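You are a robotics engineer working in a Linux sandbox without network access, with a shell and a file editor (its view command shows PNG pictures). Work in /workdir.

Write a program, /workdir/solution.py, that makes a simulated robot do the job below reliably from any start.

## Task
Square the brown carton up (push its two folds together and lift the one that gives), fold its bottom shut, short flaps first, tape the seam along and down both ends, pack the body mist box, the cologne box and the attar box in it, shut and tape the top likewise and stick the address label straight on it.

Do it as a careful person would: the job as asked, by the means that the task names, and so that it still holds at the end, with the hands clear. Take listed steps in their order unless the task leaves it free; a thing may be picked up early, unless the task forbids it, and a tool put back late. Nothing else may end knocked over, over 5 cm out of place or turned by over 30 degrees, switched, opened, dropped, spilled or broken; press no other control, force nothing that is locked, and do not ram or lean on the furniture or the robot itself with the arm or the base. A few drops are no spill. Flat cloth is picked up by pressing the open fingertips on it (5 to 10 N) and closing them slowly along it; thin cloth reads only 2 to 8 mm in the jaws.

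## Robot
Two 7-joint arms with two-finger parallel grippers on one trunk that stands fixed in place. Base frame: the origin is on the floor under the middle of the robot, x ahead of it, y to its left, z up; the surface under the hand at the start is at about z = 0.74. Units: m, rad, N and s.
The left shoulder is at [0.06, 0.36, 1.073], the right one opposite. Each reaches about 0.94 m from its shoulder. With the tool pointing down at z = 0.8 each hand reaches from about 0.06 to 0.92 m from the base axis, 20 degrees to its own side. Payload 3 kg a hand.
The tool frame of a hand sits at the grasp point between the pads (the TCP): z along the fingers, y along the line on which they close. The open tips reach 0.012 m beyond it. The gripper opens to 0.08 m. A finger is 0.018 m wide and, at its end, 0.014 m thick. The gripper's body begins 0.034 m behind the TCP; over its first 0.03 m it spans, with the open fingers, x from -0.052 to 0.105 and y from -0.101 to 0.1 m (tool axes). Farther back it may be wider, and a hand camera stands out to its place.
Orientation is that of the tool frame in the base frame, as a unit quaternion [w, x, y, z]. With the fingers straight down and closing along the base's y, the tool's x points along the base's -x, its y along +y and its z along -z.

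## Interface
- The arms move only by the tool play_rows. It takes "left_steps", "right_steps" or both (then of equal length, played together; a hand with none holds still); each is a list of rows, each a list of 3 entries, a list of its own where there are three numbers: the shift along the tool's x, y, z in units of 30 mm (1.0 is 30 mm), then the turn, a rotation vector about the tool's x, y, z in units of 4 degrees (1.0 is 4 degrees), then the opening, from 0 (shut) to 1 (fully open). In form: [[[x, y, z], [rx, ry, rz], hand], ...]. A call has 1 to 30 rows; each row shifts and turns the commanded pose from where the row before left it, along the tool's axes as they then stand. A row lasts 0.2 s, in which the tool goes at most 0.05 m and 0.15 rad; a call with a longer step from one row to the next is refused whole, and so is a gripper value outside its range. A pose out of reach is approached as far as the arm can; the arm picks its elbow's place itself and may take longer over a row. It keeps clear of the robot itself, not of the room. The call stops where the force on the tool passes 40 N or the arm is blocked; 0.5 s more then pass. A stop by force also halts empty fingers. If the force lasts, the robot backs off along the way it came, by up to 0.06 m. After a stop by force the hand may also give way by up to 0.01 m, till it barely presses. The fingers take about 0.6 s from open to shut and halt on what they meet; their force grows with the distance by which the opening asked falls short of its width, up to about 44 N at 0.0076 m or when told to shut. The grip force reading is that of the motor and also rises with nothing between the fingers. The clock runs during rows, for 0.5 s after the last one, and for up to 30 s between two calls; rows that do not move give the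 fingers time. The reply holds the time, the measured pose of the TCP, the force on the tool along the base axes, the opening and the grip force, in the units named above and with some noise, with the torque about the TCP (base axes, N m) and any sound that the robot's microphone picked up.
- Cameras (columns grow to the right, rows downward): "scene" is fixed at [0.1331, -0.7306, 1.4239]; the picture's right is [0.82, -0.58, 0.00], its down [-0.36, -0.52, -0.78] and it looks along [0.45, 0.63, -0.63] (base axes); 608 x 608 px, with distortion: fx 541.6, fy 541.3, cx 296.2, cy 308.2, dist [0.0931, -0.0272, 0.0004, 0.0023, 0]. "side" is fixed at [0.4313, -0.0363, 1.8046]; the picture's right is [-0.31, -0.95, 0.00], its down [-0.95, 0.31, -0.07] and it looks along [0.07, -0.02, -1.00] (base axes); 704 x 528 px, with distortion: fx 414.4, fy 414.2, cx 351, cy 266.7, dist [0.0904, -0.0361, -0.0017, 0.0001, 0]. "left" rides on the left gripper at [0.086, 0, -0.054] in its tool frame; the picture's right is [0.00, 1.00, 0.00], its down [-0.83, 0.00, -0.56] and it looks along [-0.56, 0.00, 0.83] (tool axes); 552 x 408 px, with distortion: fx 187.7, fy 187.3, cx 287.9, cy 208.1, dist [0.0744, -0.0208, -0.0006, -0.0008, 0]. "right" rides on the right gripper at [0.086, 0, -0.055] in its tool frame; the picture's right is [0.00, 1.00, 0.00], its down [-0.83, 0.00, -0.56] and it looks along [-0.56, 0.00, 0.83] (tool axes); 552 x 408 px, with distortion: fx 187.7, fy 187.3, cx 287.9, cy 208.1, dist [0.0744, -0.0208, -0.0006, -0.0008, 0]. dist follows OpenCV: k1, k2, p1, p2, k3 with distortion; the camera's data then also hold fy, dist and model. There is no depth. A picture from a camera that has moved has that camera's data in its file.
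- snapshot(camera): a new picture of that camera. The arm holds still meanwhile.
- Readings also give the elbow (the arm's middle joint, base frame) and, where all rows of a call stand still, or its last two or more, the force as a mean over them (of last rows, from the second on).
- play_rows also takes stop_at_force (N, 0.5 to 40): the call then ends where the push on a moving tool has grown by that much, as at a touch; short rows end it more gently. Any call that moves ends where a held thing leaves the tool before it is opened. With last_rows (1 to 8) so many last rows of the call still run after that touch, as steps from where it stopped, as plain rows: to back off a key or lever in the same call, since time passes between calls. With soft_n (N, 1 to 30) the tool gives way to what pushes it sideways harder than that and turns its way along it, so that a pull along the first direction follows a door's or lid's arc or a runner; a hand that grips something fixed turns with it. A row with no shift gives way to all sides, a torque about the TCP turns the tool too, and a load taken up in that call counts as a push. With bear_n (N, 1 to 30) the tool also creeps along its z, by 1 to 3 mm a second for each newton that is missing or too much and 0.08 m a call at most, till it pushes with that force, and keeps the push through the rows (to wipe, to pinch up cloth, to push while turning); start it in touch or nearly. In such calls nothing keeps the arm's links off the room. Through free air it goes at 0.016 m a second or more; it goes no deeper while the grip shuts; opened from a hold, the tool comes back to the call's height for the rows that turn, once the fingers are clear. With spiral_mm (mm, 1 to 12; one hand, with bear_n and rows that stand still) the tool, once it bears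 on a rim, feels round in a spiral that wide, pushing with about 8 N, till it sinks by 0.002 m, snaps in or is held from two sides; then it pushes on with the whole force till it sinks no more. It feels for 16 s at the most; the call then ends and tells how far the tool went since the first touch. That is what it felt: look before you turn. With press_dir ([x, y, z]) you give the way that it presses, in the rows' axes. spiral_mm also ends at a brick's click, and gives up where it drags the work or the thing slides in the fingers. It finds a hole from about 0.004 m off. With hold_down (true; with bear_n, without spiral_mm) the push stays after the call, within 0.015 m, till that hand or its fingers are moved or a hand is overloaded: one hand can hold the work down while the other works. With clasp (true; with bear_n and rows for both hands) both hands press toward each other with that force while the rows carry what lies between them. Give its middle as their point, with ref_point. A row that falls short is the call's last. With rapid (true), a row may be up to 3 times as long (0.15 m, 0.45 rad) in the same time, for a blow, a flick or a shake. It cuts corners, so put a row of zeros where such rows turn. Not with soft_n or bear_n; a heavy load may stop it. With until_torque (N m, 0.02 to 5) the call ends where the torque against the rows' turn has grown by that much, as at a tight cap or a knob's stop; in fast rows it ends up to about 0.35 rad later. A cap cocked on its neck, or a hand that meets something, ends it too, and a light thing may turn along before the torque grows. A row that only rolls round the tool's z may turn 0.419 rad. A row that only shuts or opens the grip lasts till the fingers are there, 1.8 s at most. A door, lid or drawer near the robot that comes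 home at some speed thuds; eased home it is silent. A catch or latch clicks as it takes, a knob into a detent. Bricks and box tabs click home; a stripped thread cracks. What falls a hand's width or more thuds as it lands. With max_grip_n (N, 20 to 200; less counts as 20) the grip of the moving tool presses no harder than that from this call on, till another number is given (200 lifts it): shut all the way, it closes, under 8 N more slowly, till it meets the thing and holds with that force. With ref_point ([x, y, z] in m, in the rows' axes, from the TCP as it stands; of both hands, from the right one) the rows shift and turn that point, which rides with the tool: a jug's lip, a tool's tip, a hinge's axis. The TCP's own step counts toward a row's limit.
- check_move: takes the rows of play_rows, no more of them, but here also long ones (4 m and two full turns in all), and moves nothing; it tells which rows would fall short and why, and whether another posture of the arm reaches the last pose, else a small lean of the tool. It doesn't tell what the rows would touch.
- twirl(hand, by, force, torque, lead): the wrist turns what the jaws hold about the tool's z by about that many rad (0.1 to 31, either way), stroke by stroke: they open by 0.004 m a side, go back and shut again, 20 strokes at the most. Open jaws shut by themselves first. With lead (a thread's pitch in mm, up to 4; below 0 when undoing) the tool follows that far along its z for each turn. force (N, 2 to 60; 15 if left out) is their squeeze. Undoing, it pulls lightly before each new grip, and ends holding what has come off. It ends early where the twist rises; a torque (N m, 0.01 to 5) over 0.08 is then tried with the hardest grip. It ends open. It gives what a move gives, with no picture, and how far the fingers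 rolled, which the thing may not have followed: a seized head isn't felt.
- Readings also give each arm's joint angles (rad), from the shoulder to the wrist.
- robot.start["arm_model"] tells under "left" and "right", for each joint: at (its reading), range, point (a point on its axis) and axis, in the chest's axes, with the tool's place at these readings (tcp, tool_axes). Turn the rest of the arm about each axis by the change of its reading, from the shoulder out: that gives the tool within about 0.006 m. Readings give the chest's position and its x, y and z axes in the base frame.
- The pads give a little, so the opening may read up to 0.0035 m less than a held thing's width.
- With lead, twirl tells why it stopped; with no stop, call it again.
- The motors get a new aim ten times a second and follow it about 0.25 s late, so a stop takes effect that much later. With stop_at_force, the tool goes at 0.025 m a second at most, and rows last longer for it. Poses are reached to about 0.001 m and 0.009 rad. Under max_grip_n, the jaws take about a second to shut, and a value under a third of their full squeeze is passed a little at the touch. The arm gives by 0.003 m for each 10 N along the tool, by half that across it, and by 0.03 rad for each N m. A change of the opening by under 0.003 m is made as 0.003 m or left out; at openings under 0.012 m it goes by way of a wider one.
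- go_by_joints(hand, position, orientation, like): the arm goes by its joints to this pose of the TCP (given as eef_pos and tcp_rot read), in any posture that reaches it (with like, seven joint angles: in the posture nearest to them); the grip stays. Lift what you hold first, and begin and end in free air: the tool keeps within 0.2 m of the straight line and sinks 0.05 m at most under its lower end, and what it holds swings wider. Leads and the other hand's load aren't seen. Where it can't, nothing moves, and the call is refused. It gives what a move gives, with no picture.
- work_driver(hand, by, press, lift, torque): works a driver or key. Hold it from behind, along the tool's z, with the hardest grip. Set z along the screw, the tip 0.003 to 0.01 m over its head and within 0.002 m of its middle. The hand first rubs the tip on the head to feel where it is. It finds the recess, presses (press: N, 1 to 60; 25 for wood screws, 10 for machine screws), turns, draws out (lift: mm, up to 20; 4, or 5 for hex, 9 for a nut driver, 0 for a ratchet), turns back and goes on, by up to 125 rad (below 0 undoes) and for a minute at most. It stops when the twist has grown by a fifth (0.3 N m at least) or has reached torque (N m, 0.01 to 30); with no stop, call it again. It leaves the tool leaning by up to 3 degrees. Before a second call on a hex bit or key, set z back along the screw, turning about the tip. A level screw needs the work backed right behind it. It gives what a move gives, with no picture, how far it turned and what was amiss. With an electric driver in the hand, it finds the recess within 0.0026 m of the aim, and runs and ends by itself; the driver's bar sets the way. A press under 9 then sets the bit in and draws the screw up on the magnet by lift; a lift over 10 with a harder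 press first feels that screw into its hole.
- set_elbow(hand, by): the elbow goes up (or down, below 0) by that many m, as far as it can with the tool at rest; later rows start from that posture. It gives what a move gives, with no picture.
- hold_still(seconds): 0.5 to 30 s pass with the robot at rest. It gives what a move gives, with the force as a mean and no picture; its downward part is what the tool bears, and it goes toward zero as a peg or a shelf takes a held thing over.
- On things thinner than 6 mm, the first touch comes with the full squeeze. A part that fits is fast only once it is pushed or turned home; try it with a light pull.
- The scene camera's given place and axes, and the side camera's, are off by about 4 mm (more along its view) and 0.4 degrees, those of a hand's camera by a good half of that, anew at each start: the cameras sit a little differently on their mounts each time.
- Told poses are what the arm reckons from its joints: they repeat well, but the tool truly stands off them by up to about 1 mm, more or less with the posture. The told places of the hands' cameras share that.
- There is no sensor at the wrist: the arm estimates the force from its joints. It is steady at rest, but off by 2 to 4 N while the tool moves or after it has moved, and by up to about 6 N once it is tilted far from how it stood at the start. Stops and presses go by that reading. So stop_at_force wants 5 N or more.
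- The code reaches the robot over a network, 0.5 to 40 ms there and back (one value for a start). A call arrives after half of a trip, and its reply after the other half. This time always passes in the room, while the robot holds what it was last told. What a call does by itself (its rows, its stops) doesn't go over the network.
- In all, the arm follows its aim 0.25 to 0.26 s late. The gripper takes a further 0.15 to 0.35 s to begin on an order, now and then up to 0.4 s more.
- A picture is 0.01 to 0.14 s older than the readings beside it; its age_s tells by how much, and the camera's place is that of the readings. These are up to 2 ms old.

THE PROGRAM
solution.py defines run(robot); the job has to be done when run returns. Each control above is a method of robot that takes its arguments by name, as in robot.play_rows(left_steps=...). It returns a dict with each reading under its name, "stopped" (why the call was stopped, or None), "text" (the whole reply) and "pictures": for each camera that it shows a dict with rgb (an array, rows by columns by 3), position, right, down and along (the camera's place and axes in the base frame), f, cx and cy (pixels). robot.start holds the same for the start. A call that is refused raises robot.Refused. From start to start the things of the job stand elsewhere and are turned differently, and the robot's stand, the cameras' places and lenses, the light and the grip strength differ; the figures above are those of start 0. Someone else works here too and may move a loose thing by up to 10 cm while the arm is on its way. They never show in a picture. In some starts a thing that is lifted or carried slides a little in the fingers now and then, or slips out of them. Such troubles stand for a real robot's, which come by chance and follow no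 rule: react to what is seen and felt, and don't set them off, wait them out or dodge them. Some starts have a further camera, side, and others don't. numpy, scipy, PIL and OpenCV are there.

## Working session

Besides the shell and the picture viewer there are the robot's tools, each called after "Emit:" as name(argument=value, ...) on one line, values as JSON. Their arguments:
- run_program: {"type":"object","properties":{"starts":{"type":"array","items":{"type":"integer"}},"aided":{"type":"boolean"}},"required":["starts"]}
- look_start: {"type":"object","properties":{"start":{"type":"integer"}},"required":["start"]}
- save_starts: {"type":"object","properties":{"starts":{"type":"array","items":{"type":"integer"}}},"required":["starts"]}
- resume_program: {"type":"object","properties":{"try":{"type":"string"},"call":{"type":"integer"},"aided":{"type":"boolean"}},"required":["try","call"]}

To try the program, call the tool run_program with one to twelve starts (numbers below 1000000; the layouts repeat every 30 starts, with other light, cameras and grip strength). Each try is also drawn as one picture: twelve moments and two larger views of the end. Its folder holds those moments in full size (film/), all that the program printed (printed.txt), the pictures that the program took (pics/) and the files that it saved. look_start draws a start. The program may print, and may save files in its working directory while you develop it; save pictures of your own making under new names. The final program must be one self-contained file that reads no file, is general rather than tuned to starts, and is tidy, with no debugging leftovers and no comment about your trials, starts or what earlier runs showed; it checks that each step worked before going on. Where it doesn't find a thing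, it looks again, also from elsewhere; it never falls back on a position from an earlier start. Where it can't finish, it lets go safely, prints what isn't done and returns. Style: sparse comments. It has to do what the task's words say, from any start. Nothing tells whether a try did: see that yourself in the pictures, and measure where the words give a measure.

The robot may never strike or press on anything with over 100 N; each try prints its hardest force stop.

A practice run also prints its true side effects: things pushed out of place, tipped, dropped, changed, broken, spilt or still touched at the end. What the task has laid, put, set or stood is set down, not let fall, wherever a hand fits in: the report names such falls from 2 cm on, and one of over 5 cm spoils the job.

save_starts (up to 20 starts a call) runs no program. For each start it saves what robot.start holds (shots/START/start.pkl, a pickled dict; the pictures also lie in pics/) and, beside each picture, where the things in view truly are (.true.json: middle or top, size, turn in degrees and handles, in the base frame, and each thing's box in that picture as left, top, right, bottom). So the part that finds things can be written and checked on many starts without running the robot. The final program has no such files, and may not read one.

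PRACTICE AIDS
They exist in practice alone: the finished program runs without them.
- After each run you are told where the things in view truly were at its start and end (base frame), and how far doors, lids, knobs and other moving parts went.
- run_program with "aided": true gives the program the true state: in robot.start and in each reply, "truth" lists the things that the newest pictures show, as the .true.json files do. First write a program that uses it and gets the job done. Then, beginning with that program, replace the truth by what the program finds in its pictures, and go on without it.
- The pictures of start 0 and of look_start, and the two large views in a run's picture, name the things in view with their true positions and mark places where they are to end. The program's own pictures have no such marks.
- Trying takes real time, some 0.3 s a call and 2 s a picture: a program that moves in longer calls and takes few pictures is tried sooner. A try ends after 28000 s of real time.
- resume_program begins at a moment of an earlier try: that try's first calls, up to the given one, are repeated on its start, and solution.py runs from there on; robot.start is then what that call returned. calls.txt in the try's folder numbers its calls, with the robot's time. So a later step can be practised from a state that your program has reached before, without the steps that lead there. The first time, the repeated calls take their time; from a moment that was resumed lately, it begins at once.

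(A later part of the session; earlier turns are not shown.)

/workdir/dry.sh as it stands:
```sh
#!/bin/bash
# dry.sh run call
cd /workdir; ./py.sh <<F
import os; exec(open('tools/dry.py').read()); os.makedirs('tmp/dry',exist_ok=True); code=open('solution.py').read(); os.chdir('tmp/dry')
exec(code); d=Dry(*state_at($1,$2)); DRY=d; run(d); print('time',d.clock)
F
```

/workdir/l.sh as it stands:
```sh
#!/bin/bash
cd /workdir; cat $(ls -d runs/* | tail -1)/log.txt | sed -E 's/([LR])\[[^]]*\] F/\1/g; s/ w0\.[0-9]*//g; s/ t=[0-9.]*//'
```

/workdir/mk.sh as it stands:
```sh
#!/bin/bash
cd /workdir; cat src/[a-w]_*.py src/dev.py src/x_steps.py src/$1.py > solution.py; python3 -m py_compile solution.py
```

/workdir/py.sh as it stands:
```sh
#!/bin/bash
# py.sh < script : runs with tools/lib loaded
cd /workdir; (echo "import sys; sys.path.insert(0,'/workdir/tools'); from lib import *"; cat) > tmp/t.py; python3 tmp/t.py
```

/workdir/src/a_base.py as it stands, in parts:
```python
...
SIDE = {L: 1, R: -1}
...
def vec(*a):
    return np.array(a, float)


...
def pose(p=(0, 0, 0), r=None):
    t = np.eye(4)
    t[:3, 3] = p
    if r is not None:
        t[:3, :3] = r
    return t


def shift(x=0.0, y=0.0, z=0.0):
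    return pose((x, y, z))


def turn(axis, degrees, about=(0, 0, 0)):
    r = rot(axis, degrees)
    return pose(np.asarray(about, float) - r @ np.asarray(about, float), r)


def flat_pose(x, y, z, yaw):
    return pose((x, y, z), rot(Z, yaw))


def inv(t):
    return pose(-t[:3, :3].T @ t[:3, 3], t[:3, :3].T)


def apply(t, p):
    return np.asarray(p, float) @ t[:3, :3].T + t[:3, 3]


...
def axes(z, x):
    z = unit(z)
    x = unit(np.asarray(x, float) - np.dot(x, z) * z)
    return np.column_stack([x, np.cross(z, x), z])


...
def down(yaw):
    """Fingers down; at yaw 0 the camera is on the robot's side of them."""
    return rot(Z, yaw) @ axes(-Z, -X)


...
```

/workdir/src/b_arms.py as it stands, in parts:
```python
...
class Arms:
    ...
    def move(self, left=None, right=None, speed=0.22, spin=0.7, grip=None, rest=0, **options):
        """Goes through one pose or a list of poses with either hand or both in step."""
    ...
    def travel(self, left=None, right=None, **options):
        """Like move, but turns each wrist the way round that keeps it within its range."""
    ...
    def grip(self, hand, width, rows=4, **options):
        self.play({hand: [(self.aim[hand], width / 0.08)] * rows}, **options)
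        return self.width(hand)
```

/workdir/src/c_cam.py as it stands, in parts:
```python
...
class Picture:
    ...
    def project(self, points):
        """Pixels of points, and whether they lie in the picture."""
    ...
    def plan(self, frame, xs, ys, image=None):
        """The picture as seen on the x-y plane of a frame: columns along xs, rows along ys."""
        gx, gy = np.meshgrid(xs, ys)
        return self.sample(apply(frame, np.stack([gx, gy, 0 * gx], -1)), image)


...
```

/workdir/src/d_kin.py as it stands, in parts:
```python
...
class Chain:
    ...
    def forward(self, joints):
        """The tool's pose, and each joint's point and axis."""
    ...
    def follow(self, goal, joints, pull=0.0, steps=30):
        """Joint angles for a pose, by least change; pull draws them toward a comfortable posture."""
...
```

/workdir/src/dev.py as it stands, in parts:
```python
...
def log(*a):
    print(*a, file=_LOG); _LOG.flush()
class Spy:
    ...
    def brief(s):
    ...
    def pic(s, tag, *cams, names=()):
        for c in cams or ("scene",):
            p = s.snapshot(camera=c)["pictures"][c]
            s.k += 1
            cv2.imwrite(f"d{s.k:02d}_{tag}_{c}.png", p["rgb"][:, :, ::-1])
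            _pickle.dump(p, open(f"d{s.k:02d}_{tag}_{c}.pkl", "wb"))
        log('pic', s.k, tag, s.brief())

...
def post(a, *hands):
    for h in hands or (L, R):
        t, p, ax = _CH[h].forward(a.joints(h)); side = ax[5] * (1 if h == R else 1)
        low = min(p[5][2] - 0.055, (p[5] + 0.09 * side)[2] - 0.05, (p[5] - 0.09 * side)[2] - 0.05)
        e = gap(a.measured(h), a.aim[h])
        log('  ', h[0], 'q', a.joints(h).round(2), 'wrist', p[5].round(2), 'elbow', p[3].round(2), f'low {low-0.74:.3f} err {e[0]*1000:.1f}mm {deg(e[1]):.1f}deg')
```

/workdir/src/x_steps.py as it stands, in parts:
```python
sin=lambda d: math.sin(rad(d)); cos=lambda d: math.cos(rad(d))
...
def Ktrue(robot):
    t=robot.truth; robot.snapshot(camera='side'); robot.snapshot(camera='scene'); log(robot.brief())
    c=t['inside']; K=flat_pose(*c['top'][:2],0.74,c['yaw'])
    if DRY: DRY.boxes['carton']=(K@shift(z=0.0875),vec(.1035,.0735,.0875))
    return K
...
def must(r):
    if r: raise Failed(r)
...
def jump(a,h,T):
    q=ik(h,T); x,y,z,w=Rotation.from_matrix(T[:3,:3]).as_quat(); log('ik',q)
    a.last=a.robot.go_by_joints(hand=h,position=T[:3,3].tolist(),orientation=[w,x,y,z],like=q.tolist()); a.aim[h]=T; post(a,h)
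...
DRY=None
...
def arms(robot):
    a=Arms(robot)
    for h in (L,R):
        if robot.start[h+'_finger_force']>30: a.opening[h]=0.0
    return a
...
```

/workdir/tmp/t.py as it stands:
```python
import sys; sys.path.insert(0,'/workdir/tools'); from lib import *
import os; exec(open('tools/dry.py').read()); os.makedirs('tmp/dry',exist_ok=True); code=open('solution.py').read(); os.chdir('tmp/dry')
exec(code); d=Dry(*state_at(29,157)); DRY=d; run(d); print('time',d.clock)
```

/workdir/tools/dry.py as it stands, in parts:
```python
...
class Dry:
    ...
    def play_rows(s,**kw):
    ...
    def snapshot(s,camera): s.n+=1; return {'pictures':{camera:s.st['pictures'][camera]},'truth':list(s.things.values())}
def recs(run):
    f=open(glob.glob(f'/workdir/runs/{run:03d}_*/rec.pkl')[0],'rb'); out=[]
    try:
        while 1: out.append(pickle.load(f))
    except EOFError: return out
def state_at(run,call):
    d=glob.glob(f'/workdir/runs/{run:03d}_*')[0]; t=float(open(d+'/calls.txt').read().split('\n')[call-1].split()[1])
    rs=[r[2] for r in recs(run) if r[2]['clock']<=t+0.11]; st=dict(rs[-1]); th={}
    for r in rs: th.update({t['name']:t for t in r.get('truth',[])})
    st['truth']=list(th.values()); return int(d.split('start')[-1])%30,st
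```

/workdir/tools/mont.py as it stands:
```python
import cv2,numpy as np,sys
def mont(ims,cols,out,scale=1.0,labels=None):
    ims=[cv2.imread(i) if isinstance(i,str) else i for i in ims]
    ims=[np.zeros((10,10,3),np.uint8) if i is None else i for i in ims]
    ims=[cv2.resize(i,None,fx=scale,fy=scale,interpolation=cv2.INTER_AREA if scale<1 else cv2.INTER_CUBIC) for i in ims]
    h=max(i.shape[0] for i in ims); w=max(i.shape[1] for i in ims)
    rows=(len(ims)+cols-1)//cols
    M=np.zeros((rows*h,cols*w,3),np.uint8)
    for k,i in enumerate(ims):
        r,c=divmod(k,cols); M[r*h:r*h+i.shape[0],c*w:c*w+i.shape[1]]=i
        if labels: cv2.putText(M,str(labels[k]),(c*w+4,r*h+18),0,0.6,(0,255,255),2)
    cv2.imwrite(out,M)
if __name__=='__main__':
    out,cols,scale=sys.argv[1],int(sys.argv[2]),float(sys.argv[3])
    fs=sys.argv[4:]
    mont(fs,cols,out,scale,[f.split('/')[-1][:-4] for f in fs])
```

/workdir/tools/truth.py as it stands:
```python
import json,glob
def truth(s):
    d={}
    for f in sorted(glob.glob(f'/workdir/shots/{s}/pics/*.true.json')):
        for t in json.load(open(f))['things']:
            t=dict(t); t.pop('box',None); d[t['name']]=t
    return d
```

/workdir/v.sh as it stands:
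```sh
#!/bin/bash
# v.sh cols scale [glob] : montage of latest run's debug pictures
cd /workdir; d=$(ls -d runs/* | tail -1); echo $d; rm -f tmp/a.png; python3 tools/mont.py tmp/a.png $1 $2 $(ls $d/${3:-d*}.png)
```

View /workdir/tmp/a.png

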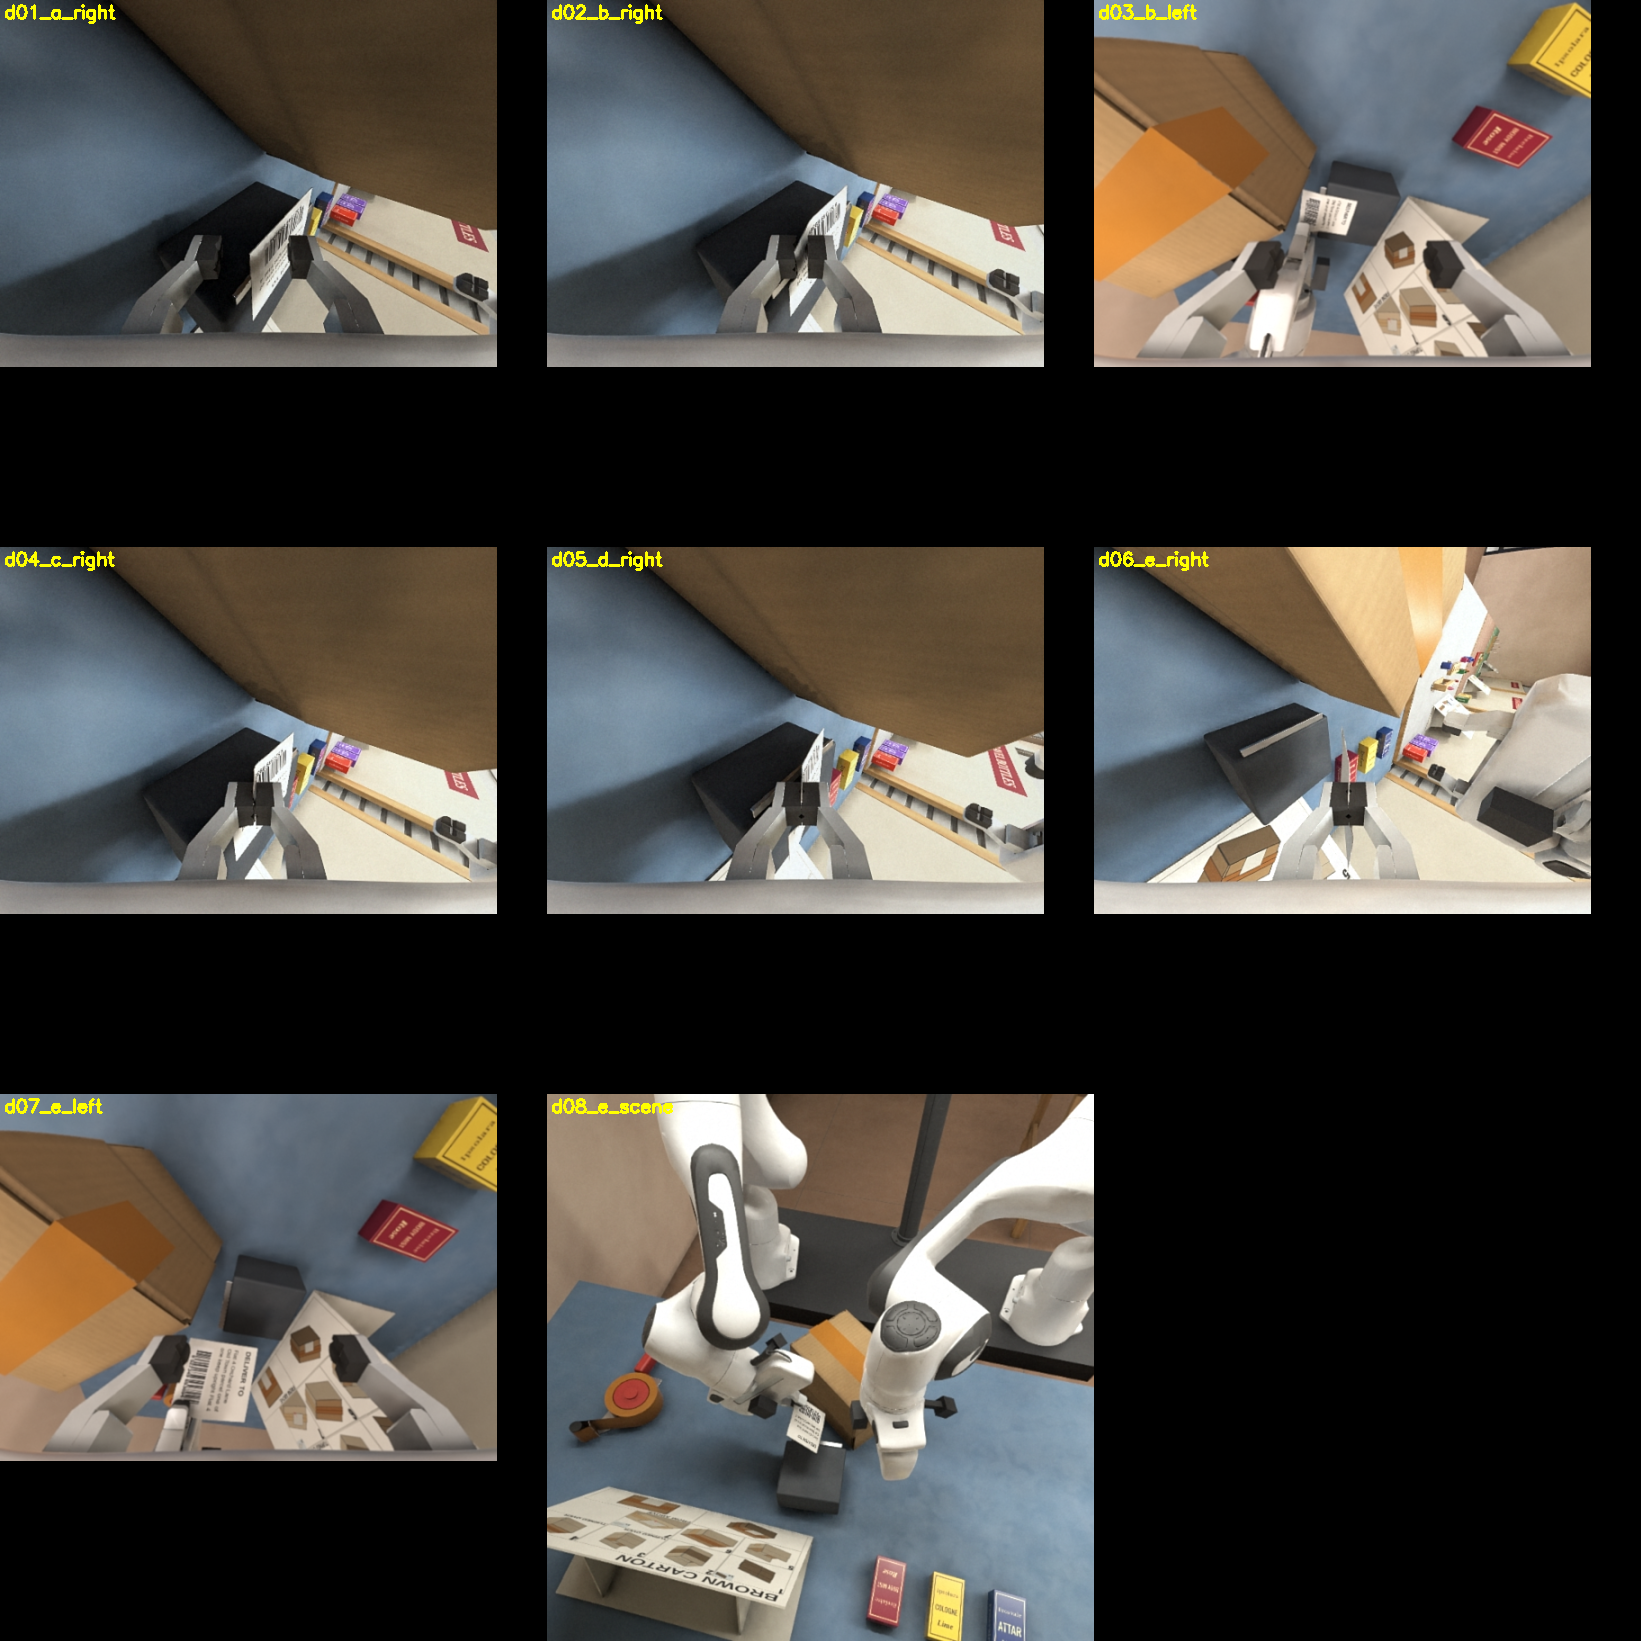

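```bash
cd /workdir
cat > src/x1.py <<'E'
def run(robot):
    robot=Spy(robot); a=arms(robot); a.opening[R]=0; K=flat_pose(0.398,-0.051,0.74,-127); H=0.1755
    if DRY: DRY.boxes['carton']=(K@shift(z=0.0875),vec(.1035,.0735,.0875))
    t=16
    P=lambda z=0,b=0: K@pose((0.03,-0.008,H+z),axes((0,-cos(t),-sin(t)),X))@shift(z=-0.07-b)
    Q=lambda z,v=0.002: K@pose((0,v,H+z),axes(-Z*cos(25)+Y*sin(25),-Y))@shift(-0.009,0,-0.012)
    def lab():
        l=robot.truth['address label']; log('   label',(apply(inv(K),l['centre'])*1000).round(),l['yaw'],l['tilt'],l['foot_top_z'])
    must(a.move(shift(z=0.1)@a.aim[L],shift(z=0.1)@a.aim[R]))
    must(a.travel(Q(0.09,-0.02),P(0.06),grip={L:0.03}))
    for z in (0.02,0.008,0.003,0.0005): must(a.move(None,P(z),speed=0.03,rest=2)); robot.snapshot(camera='scene'); lab()
    post(a)
    must(a.move(Q(0.01),speed=0.06,rest=2)); robot.pic('a','left')
    must(a.move(Q(-0.002),speed=0.01,rest=3)); robot.pic('b','left'); lab()
    must(a.move(None,P(0.004),grip={R:0.008},rest=5)); lab()
    must(a.move(None,P(0.002,0.012),speed=0.02,rest=2)); lab()
    must(a.move(None,P(0.002,0.04),speed=0.02,rest=2)); lab(); robot.pic('c','left')
    must(a.move(Q(0.07,0.03),P(0.05,0.08),speed=0.06,rest=2)); robot.pic('d','left','scene'); lab()
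E
./mk.sh x1; ./dry.sh 31 169
```

```text
time 21.6
```

Emit:
resume_program(try="031_start12", call=169, aided=true)

```text
start 12: the program ran to its end; ended at 319 s after 21 calls; force stops 0; side effects: none; picture: runs/032_start12/film.png
truly, at the start (base frame, m): brown carton middle [0.358, -0.123, 0.742], turned -92.0 degrees; body mist box middle [0.31, 0.092, 0.758], turned -124.0 degrees; brown carton inside top [0.313, -0.121, 0.813], turned -92.0 degrees; cologne box middle [0.472, 0.125, 0.758], turned -6.0 degrees; attar box middle [0.6, 0.212, 0.758], turned 97.0 degrees; address label middle [0.556, -0.081, 0.815], turned -84.0 degrees; carton leaflet middle [0.803, -0.255, 0.873], turned -89.0 degrees; brown carton back top flap middle [0.438, -0.266, 0.751], turned to 0.0 degrees (shut 90.0, open 0.0); red tape gun middle [0.492, -0.5, 0.769], turned -6.0 degrees; label feeder middle [0.599, -0.076, 0.777], turned -84.0 degrees; brown carton back wall middle [0.352, -0.262, 0.751], turned to 178.0 degrees (shut 90.0, open 0.0); brown carton front top flap middle [0.444, -0.126, 0.742], turned to 0.0 degrees (shut 90.0, open 0.0); brown carton left top flap middle [0.441, -0.096, 0.748], turned to 0.0 degrees (shut 90.0, open 0.0); brown carton left wall middle [0.359, -0.092, 0.748], turned to 2.0 degrees (shut 90.0, open 0.0); brown carton back bottom flap middle [0.266, -0.259, 0.751], turned to 0.0 degrees (shut 90.0, open 0.0)
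truly, at the end (base frame, m): brown carton middle [0.341, -0.008, 0.861], turned -127.0 degrees; body mist box middle [0.76, 0.1, 0.758], turned -90.0 degrees; brown carton inside top [0.398, -0.051, 0.906], turned -127.0 degrees; cologne box middle [0.76, 0.199, 0.758], turned 90.0 degrees; attar box middle [0.76, 0.3, 0.758], turned 90.0 degrees; address label middle [0.422, -0.067, 0.914], turned -39.0 degrees; brown carton back bottom flap middle [0.426, -0.074, 0.912], turned to 90.3 degrees (shut 90.0, open 0.0); brown carton front bottom flap middle [0.37, -0.029, 0.912], turned to 90.3 degrees (shut 90.0, open 0.0); brown carton right bottom flap middle [0.359, -0.105, 0.908], turned to 90.0 degrees (shut 90.0, open 0.0); brown carton left bottom flap middle [0.437, 0.002, 0.908], turned to 90.0 degrees (shut 90.0, open 0.0); brown carton back wall middle [0.455, -0.095, 0.861], turned to 90.8 degrees (shut 90.0, open 0.0); brown carton right wall middle [0.337, -0.133, 0.861], turned to 89.2 degrees (shut 90.0, open 0.0); brown carton left wall middle [0.459, 0.03, 0.861], turned to 89.2 degrees (shut 90.0, open 0.0); brown carton back top flap middle [0.451, -0.093, 0.775], turned to 6.7 degrees (shut 90.0, open 0.0); brown carton right top flap middle [0.337, -0.133, 0.779], turned to -0.0 degrees (shut 90.0, open 0.0); brown carton left top flap middle [0.459, 0.03, 0.779], turned to -0.0 degrees (shut 90.0, open 0.0)
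truly, parts that move: brown carton back top flap turns from 90 (shut) to 0 (open) degrees: 0 at the start, 0 to 6.7 on the way, 6.7 at the end; brown carton back wall turns from 90 (shut) to 0 (open) degrees: 178 at the start, 90.8 to 178 on the way, 90.8 at the end; brown carton front top flap turns from 90 (shut) to 0 (open) degrees: 0 at the start, -0.5 to 0 on the way, -0.3 at the end; brown carton left top flap turns from 90 (shut) to 0 (open) degrees: 0 at the start, 0 to 0 on the way, -0 at the end; brown carton left wall turns from 90 (shut) to 0 (open) degrees: 2 at the start, 2 to 89.2 on the way, 89.2 at the end; brown carton back bottom flap turns from 90 (shut) to 0 (open) degrees: 0 at the start, 0 to 90.3 on the way, 90.3 at the end; brown carton left bottom flap turns from 90 (shut) to 0 (open) degrees: 90 at the start, 90 to 90 on the way, 90 at the end; brown carton front bottom flap turns from 90 (shut) to 0 (open) degrees: 90.3 at the start, 90.3 to 90.3 on the way, 90.3 at the end
```

```bash
cd /workdir; ./l.sh | sed 's/| label.*//' | cut -c1-200; ./v.sh 3 0.8
```

```text
#1 L[-0.3,-0.9,0.3] R[-0.7,-0.5,0.5] 
#2 L[-0.9,-0.1,0.6] R[-0.4,2.7,1.2] 
#3 R[0.9,0.9,1.1] 
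   label [ -1.  29. 200.] -39.0 28 [0.92, 0.96]
#5 R[-0.4,1.0,1.5] 
   label [ -1.  28. 190.] -39.0 24 [0.913, 0.947]
#7 R[1.2,0.2,2.1] 
   label [ -2.  27. 187.] -39.0 20 [0.913, 0.94]
#9 R[-0.2,0.9,1.6] 
   label [ -1.  27. 185.] -39.0 18 [0.913, 0.937]
   l q [ 0.46 -0.18  0.44  2.56 -0.11  0.33  0.35] wrist [0.27 0.08 1.17] elbow [0.06 0.32 1.4 ] low 0.370 err 1.6mm 0.1deg
   r q [-0.05  0.43  0.29  2.11  0.77  1.64 -1.04] wrist [ 0.54 -0.25  1.06] elbow [ 0.26 -0.35  1.33] low 0.230 err 0.5mm 0.4deg
#11 L[-0.2,1.1,-0.5] 
pic 1 a 
#13 L[0.8,0.4,4.2] 
pic 2 b 
   label [ -1.  26. 189.] -39.0 35 [0.913, 0.944]
#15 R[-0.8,0.7,-0.9] 
   label [ -3.  26. 188.] -39.0 19 [0.913, 0.942]
#16 R[0.5,2.5,-0.3] 
   label [ -2.  28. 184.] -39.0 12 [0.913, 0.934]
#17 R[-1.0,2.1,0.4] 
   label [ -2.  29. 174.] -39.0 0 [0.913, 0.914]
pic 3 c 
#19 L[-0.8,0.4,-0.6] R[1.0,2.0,-0.3] 
pic 5 d 
   label [ -2.  29. 174.] -39.0 0 [0.913, 0.914]
runs/032_start12
```

View /workdir/tmp/a.png

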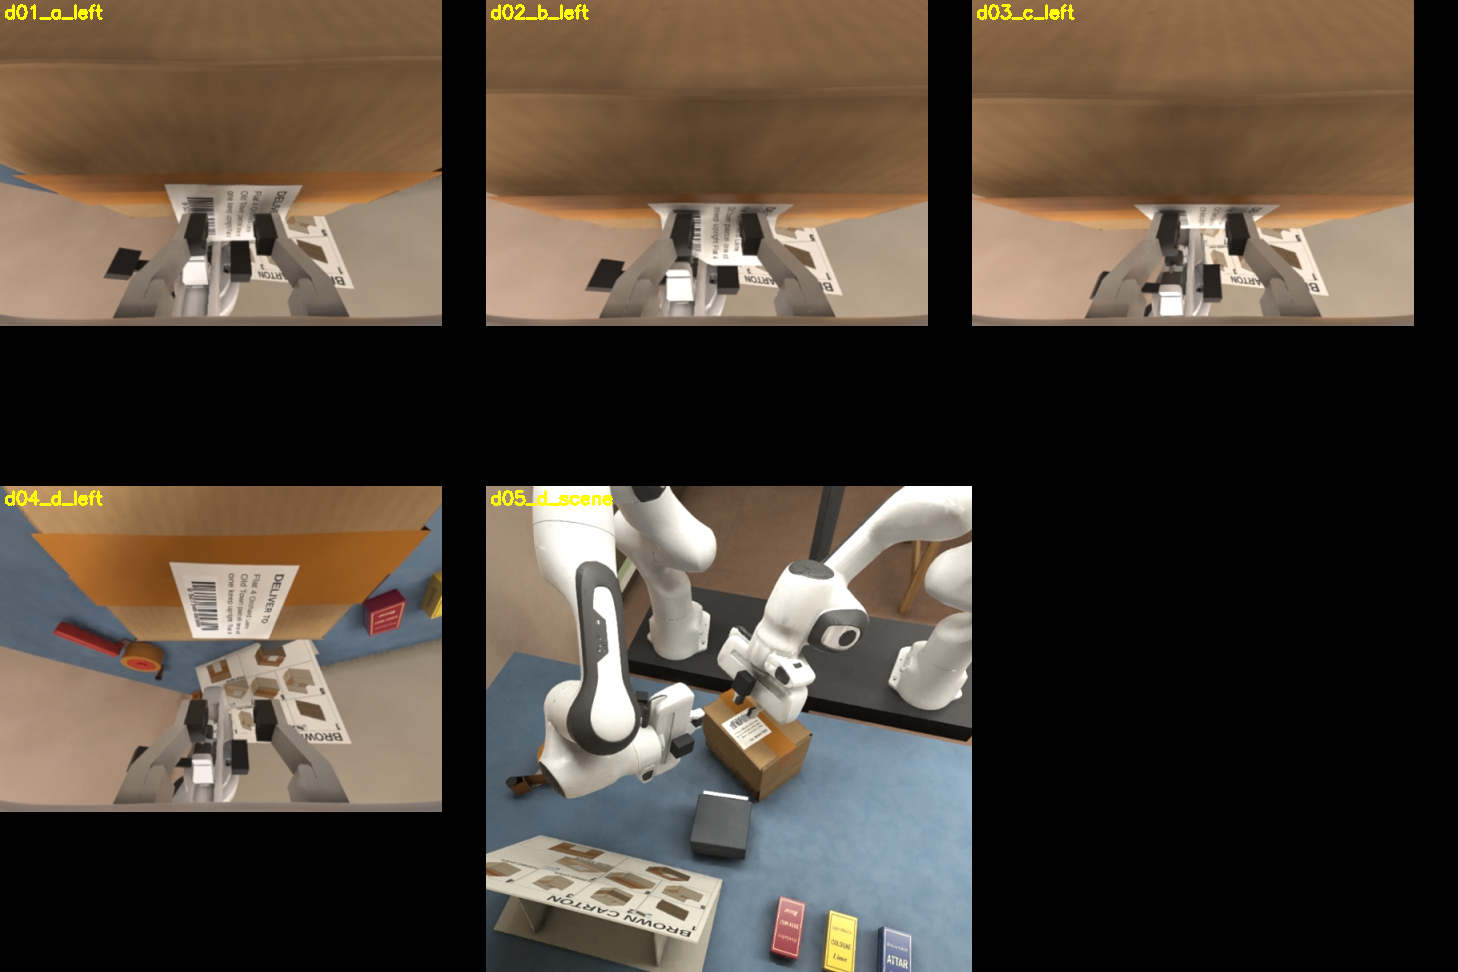

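```bash
cd /workdir
cp src/x1.py src/x_label.py; ls runs/00[1-5]*/d*.png | head -30; ls tmp | head -50
```

```text
runs/004_start8/d01_down_scene.png
runs/004_start8/d02_down_left.png
runs/004_start8/d03_down_right.png
runs/004_start8/d04_a10_scene.png
runs/004_start8/d05_a30_scene.png
runs/004_start8/d06_a60_scene.png
runs/004_start8/d07_a90_scene.png
runs/004_start8/d08_back_scene.png
runs/004_start8/d09_wait_scene.png
runs/005_start12/d01_a30_scene.png
runs/005_start12/d02_a60_scene.png
runs/005_start12/d03_a90_scene.png
runs/005_start12/d04_back_scene.png
a.png
b.png
dry
ikdata.pkl
t.py
```

```bash
cd /workdir; ls runs/001*/ runs/001*/pics runs/002*/pics | head -60; ./py.sh <<'E'
import truth
best=[]
for s in range(40):
    st=pickle.load(open(f'shots/{s}/start.pkl','rb')); t=truth.truth(s)['carton leaflet']; F=flat_pose(*t['centre'],t['yaw'])@turn(X,54)
    for c,d in st['pictures'].items():
        p=Picture(d); px,ins=p.project(apply(F,[(-.2,-.15,0),(.2,-.15,0),(.2,.04,0),(-.2,.04,0)]))
        if ins.all() and apply(inv(F),p.at)[2]>0: best.append((cv2.contourArea(px.astype(np.float32)),s,c,p,F))
best.sort(key=lambda e:-e[0]); print([b[:3] for b in best[:6]])
ims=[b[3].plan(b[4],np.arange(-.22,.22,.0007),np.arange(.05,-.18,-.0007))[0][:,:,::-1] for b in best[:4]]
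cv2.imwrite('tmp/a.png',np.vstack([np.hstack(ims[:2]),np.hstack(ims[2:])]))
E
```

```text
ls: cannot access 'runs/001*/': No such file or directory
ls: cannot access 'runs/001*/pics': No such file or directory
ls: cannot access 'runs/002*/pics': No such file or directory
Traceback (most recent call last):
  File "/workdir/tmp/t.py", line 5, in <module>
    st=pickle.load(open(f'shots/{s}/start.pkl','rb')); t=truth.truth(s)['carton leaflet']; F=flat_pose(*t['centre'],t['yaw'])@turn(X,54)
                                                         ~~~~~~~~~~~~~~^^^^^^^^^^^^^^^^^^
KeyError: 'carton leaflet'
```

View /workdir/tmp/a.png

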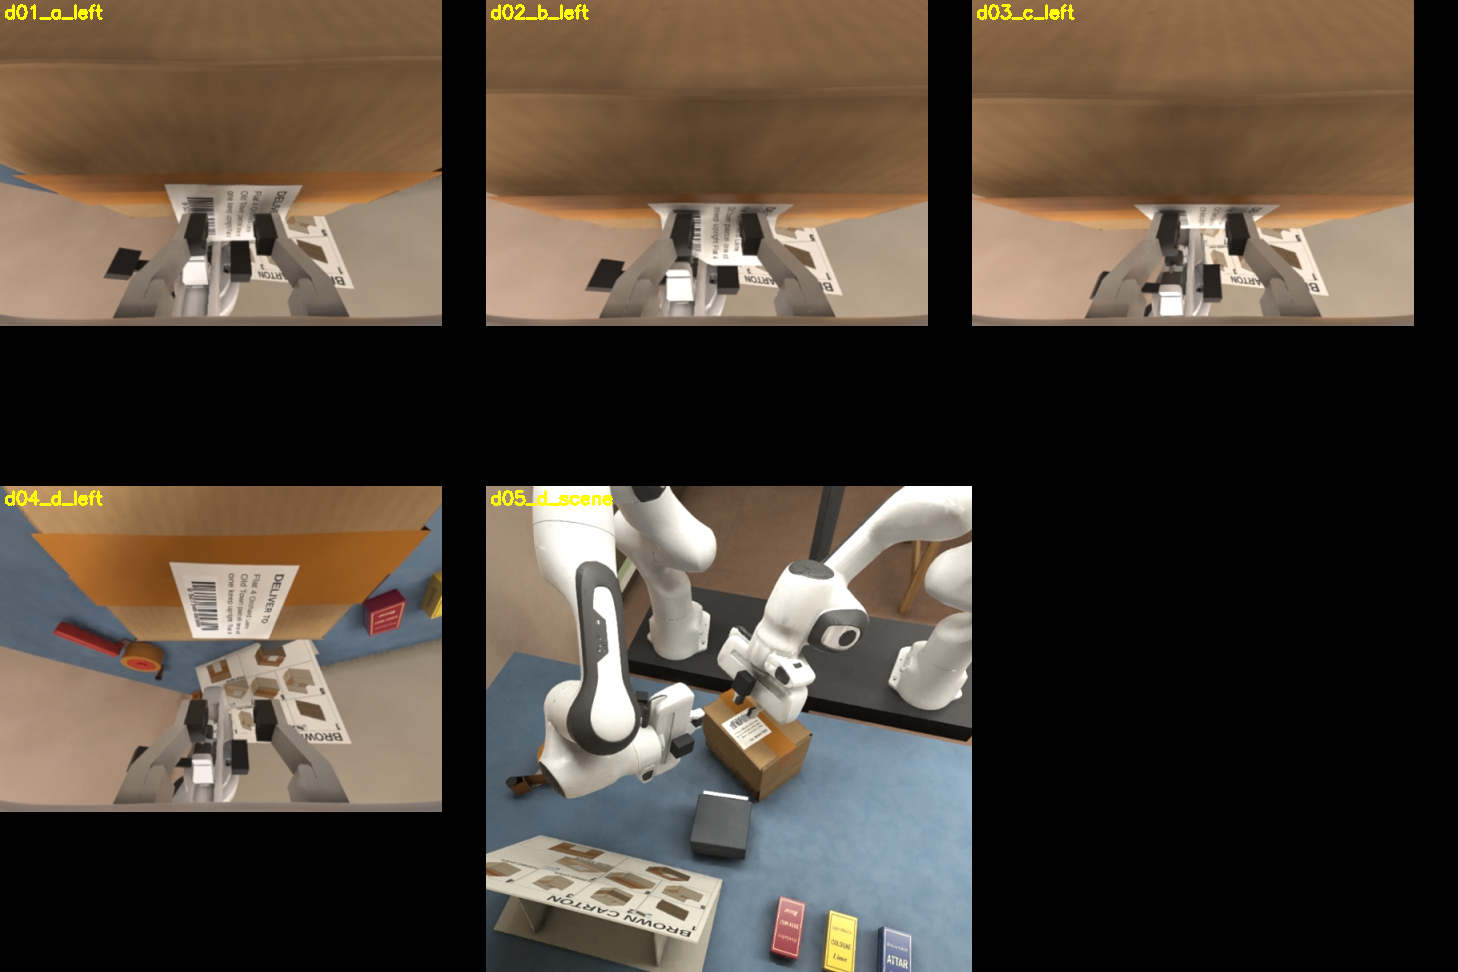

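```bash
cd /workdir; sed -i 's#^cd /workdir; (echo#cd /workdir; rm -f tmp/a.png; (echo#' py.sh; cat >> src/x_steps.py <<'E'
def splayer(K,out,dist,z,al,cam,tilt,rho=0.058,op=0.08):
    # inner finger's pad edge on the flap's inner face, flap al degrees outward
    out=np.asarray(out,float); r=axes(-Z*cos(tilt)-out*sin(tilt),cam); sg=-np.sign(r[:,1]@out)
    return K@pose(out*(dist+rho*sin(al))+Z*(z+rho*cos(al)),r)@shift(0,-sg*op/2,-0.012)
E
cat > src/x1.py <<'E'
def run(robot):
    robot=Spy(robot); a=arms(robot); K=flat_pose(0.393,-0.052,0.74,-64)
    jump(a,R,pose((0.5,-0.35,1.1),down(30)))
    must(a.travel(None,pose((0.71,-0.34,0.87),down(0)))); robot.pic('leaf','right')
    must(a.move(None,pose((0.6,-0.3,1.0),down(30))))
    pin=pose((0,-0.066,0.155),axes(-Z,X))
    must(a.travel(None,shift(z=0.08)@K@pin,grip={R:0.05})); must(a.move(None,K@pin,speed=0.1))
    a.grip(R,0,rows=7,max_grip_n=20)
    K2=flat_pose(0.36,-0.01,0.74,-128)
    must(a.move(None,shift(z=0.09)@K@pin,speed=0.1,rest=2)); robot.pic('up','scene')
    must(a.move(None,[shift(z=0.09)@K2@pin,shift(z=0.02)@K2@pin],speed=0.1)); must(a.move(None,K2@pin,speed=0.03,rest=2))
    a.grip(R,0.04); must(a.move(None,shift(z=0.1)@K2@pin))
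    K=K2 if DRY else Ktrue(robot)
    if DRY: DRY.boxes['carton']=(K@shift(z=0.05),vec(.1035,.0735,.05))
    S=lambda al,up=0: (shift(z=up)@splayer(K,-X,0.1,0.1,al,-Y,0),shift(z=up)@splayer(K,X,0.1,0.1,al,Y,0))
    must(a.travel(*S(-12,0.07),grip={L:0.08,R:0.08})); must(a.move(*S(-12),speed=0.1))
    for als in ((0,15,30),(45,60),(75,90),(105,120)): must(a.move(*zip(*[S(al) for al in als]),speed=0.04,rest=2)); robot.snapshot(camera='scene'); log(robot.brief())
    robot.pic('s','scene')
    must(a.move(*zip(*[S(al) for al in (105,90,75,60,45,30)]),speed=0.06)); must(a.move(*S(30,0.08))); robot.pic('s2','scene')
E
./mk.sh x1; ./dry.sh 30 163
```

```text
#15   r.q4=0.12
#16   r.REACH=-1000 r.q4=0.01
#18   r.REACH=-1000 r.q4=0.01
#20   r.REACH=-1000 r.q4=0.01
#22   r.REACH=-1000 r.q4=0.01 r.body-carton=17 l.body-carton=17
#25   r.REACH=-1000 r.q4=0.01 r.body-carton=24 l.body-carton=24
#26   r.q4=0.02
time 33.6
```

```bash
cd /workdir; ./py.sh <<'E'
import truth
S=330
def px(p): return np.round(np.column_stack([(0.6-p[:,1])*S,(1.05-p[:,0])*S])).astype(np.int32)
tiles=[]
for s in range(30):
    t=truth.truth(s)
    if s<10: t={**truth.truth(s+30),**t}
    st=pickle.load(open(f'shots/{s}/start.pkl','rb')); p=Picture(st['pictures']['side'])
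    xs=1.05-np.arange(int(0.9*S))/S; ys=0.6-np.arange(int(1.35*S))/S
    im=p.plan(shift(z=0.74),xs,ys)[0].transpose(1,0,2).astype(float)
    blue=(im[...,2]>im[...,0]*1.15+3); rows=np.where(blue.sum(1)>40)[0]; edge=xs[rows.max()]
    cols=np.where(blue.sum(0)>40)[0]
    out=np.full(im.shape,255,np.uint8); out[:rows.max(),cols.min():]=(235,215,200)
    def rect(F,x0,x1,y0,y1,c,th=-1):
        q=px(apply(F,[(x0,y0,0),(x1,y0,0),(x1,y1,0),(x0,y1,0)]))
        cv2.fillPoly(out,[q],c) if th<0 else cv2.polylines(out,[q],True,c,th)
    for n,c in (('brown carton',(120,170,210)),('label feeder',(50,50,50)),('address label',(255,255,255)),('red tape gun',(0,100,255)),('carton leaflet',(170,170,170)),('body mist box',(0,0,200)),('cologne box',(0,220,220)),('attar box',(200,0,0))):
        if n not in t: continue
        F=flat_pose(*t[n]['centre'],t[n]['yaw']); a,b=np.array(t[n]['size'][:2])/2
        rect(F,-.1,.24,-.121,.121,c) if n=='brown carton' else rect(F,-a,a,-b,b,c)
    rect(flat_pose(0.37,0,0,-135),-.1035,.1035,-.0735,.0735,(0,160,0),1)
    cv2.putText(out,f'{s} e{edge:.2f}',(5,25),0,0.8,(0,0,0),2); out[-2:]=0; out[:,-2:]=0
    tiles.append(cv2.resize(out,None,fx=0.68,fy=0.68,interpolation=cv2.INTER_AREA))
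cv2.imwrite('tmp/a.png',np.vstack([np.hstack(tiles[i:i+5]) for i in range(0,30,5)]))
E
```

```text
(no output)
```

View /workdir/tmp/a.png

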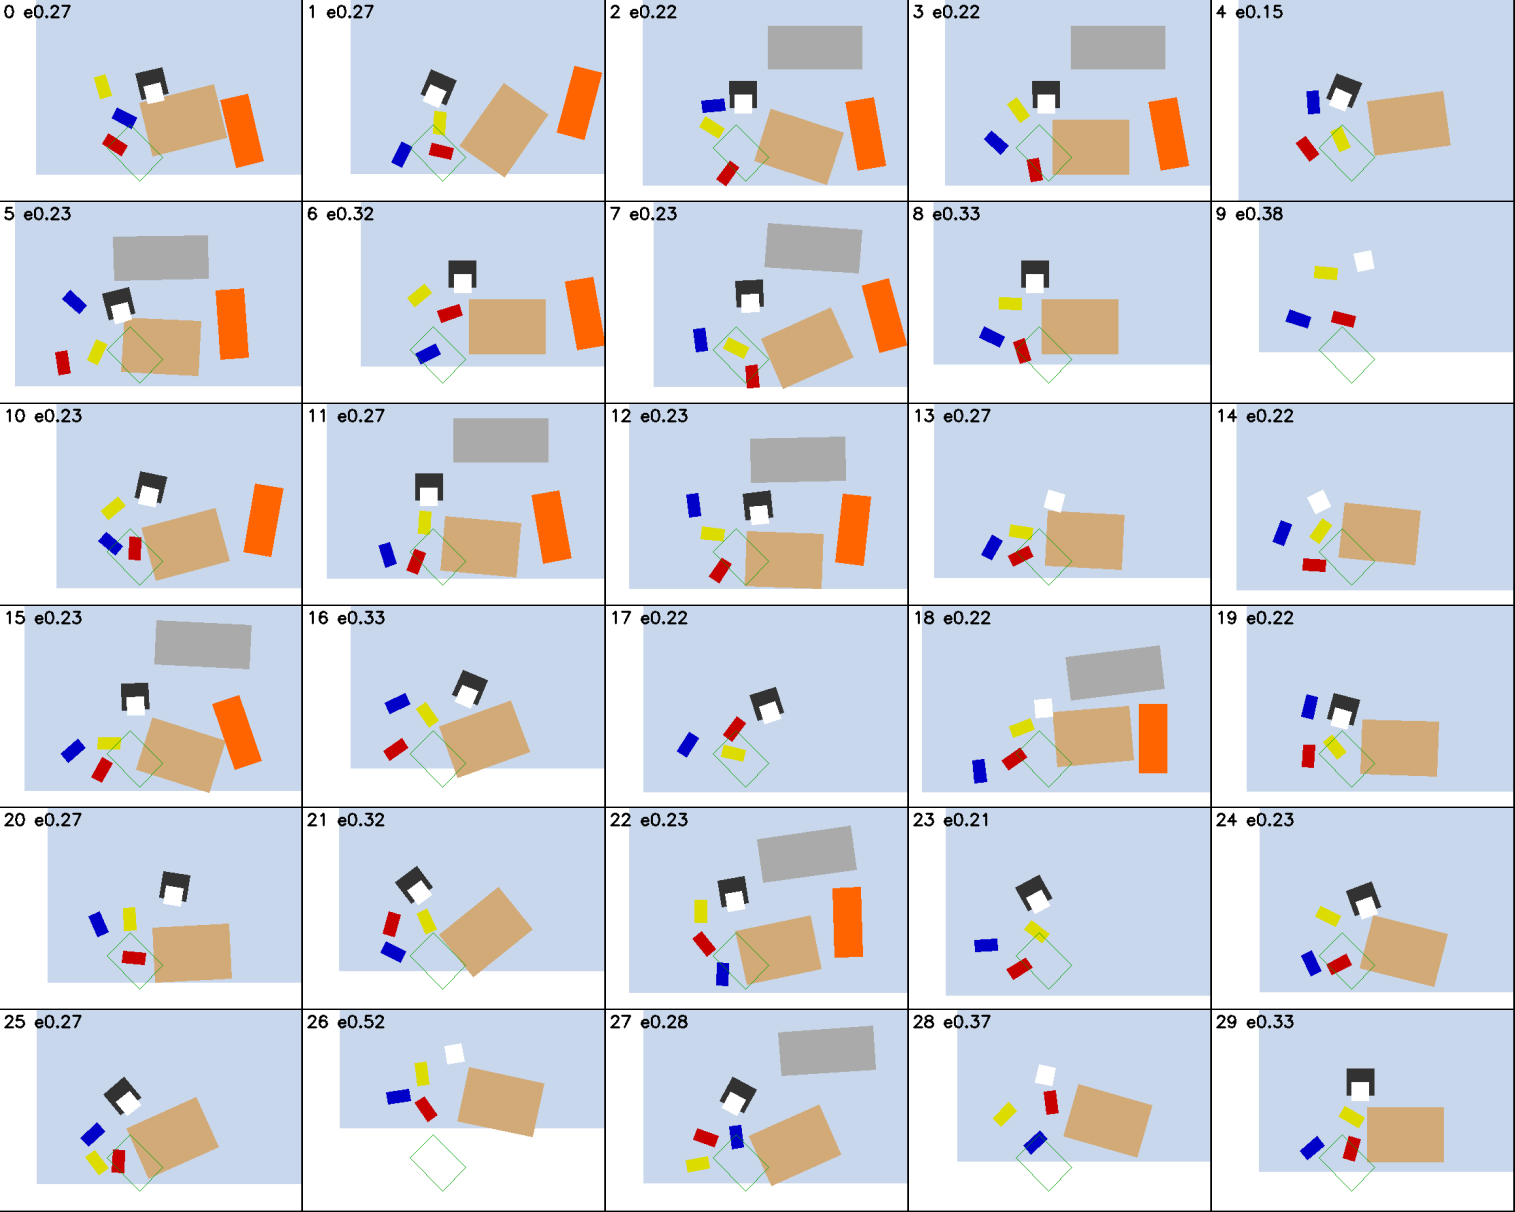

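```bash
cd /workdir
./py.sh <<'E'
exec(open('tools/dry.py').read())
d=Dry(*state_at(28,130),verbose=False)
for i,(name,kw,r) in enumerate(recs(30)):
    q0=d.q[R].copy(); d.play_rows(**kw)
    if i>13: print(i,len(kw['right_steps']),d.q[R].round(2),np.round(r['right_joint angles'],2), np.linalg.norm(d.ch[R].forward(d.q[R])[1][5]-vec(.06,-.36,1.073)).round(3))
    for h in (L,R): d.q[h]=d.ch[h].follow(d.T[h],np.array(r[h+'_joint angles']))
E
```

```text
14 10 [ 0.33 -0.42  0.37  2.83  0.22  0.72 -0.43] [ 0.34 -0.4   0.35  2.82  0.19  0.74 -0.4 ] 0.279
15 12 [ 0.87 -0.83 -0.93  2.93  1.02  0.81 -2.18] [ 0.84 -0.79 -0.88  2.92  1.04  0.83 -2.17] 0.247
16 9 [ 1.82 -0.61 -1.99  2.78  1.27  0.81 -2.91] [ 1.78 -0.62 -1.97  2.79  1.24  0.77 -2.88] 0.297
17 5 [ 1.85 -0.69 -1.95  2.77  1.32  0.71 -2.93] [ 1.85 -0.66 -1.95  2.78  1.33  0.71 -2.92] 0.3
18 8 [ 1.88 -0.7  -1.95  2.76  1.36  0.7  -2.95] [ 1.87 -0.68 -1.94  2.77  1.35  0.69 -2.92] 0.302
19 6 [ 1.68 -0.58 -1.7   2.82  1.38  0.77 -2.83] [ 1.68 -0.55 -1.7   2.82  1.38  0.77 -2.81] 0.284
20 8 [ 1.46 -0.65 -1.57  2.85  1.33  0.96 -2.76] [ 1.44 -0.64 -1.56  2.85  1.32  0.95 -2.74] 0.275
21 29 [ 1.46 -0.42 -1.54  2.84  1.44  1.17  0.34] [ 1.44 -0.39 -1.52  2.84  1.44  1.17  0.36] 0.278
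22 11 [ 2.09 -0.65 -2.15  2.71  1.43  0.8   0.1 ] [ 2.06 -0.66 -2.14  2.72  1.42  0.76  0.12] 0.317
23 10 [ 2.14 -0.78 -2.24  2.66  1.39  0.73  0.04] [ 2.14 -0.77 -2.25  2.67  1.4   0.72  0.05] 0.334
24 6 [ 2.06 -0.71 -2.29  2.69  1.26  0.82  0.1 ] [ 2.05 -0.7  -2.29  2.7   1.25  0.8   0.12] 0.326
25 5 [ 1.95  0.66 -2.2   2.87  1.53  1.94  0.59] [ 2.    0.65 -2.24  2.87  1.52  1.88  0.62] 0.268
26 24 [ 2.07  0.98 -2.09  2.52  0.83  1.36 -1.39] [ 2.08  0.95 -2.08  2.51  0.78  1.34 -1.37] 0.378
```

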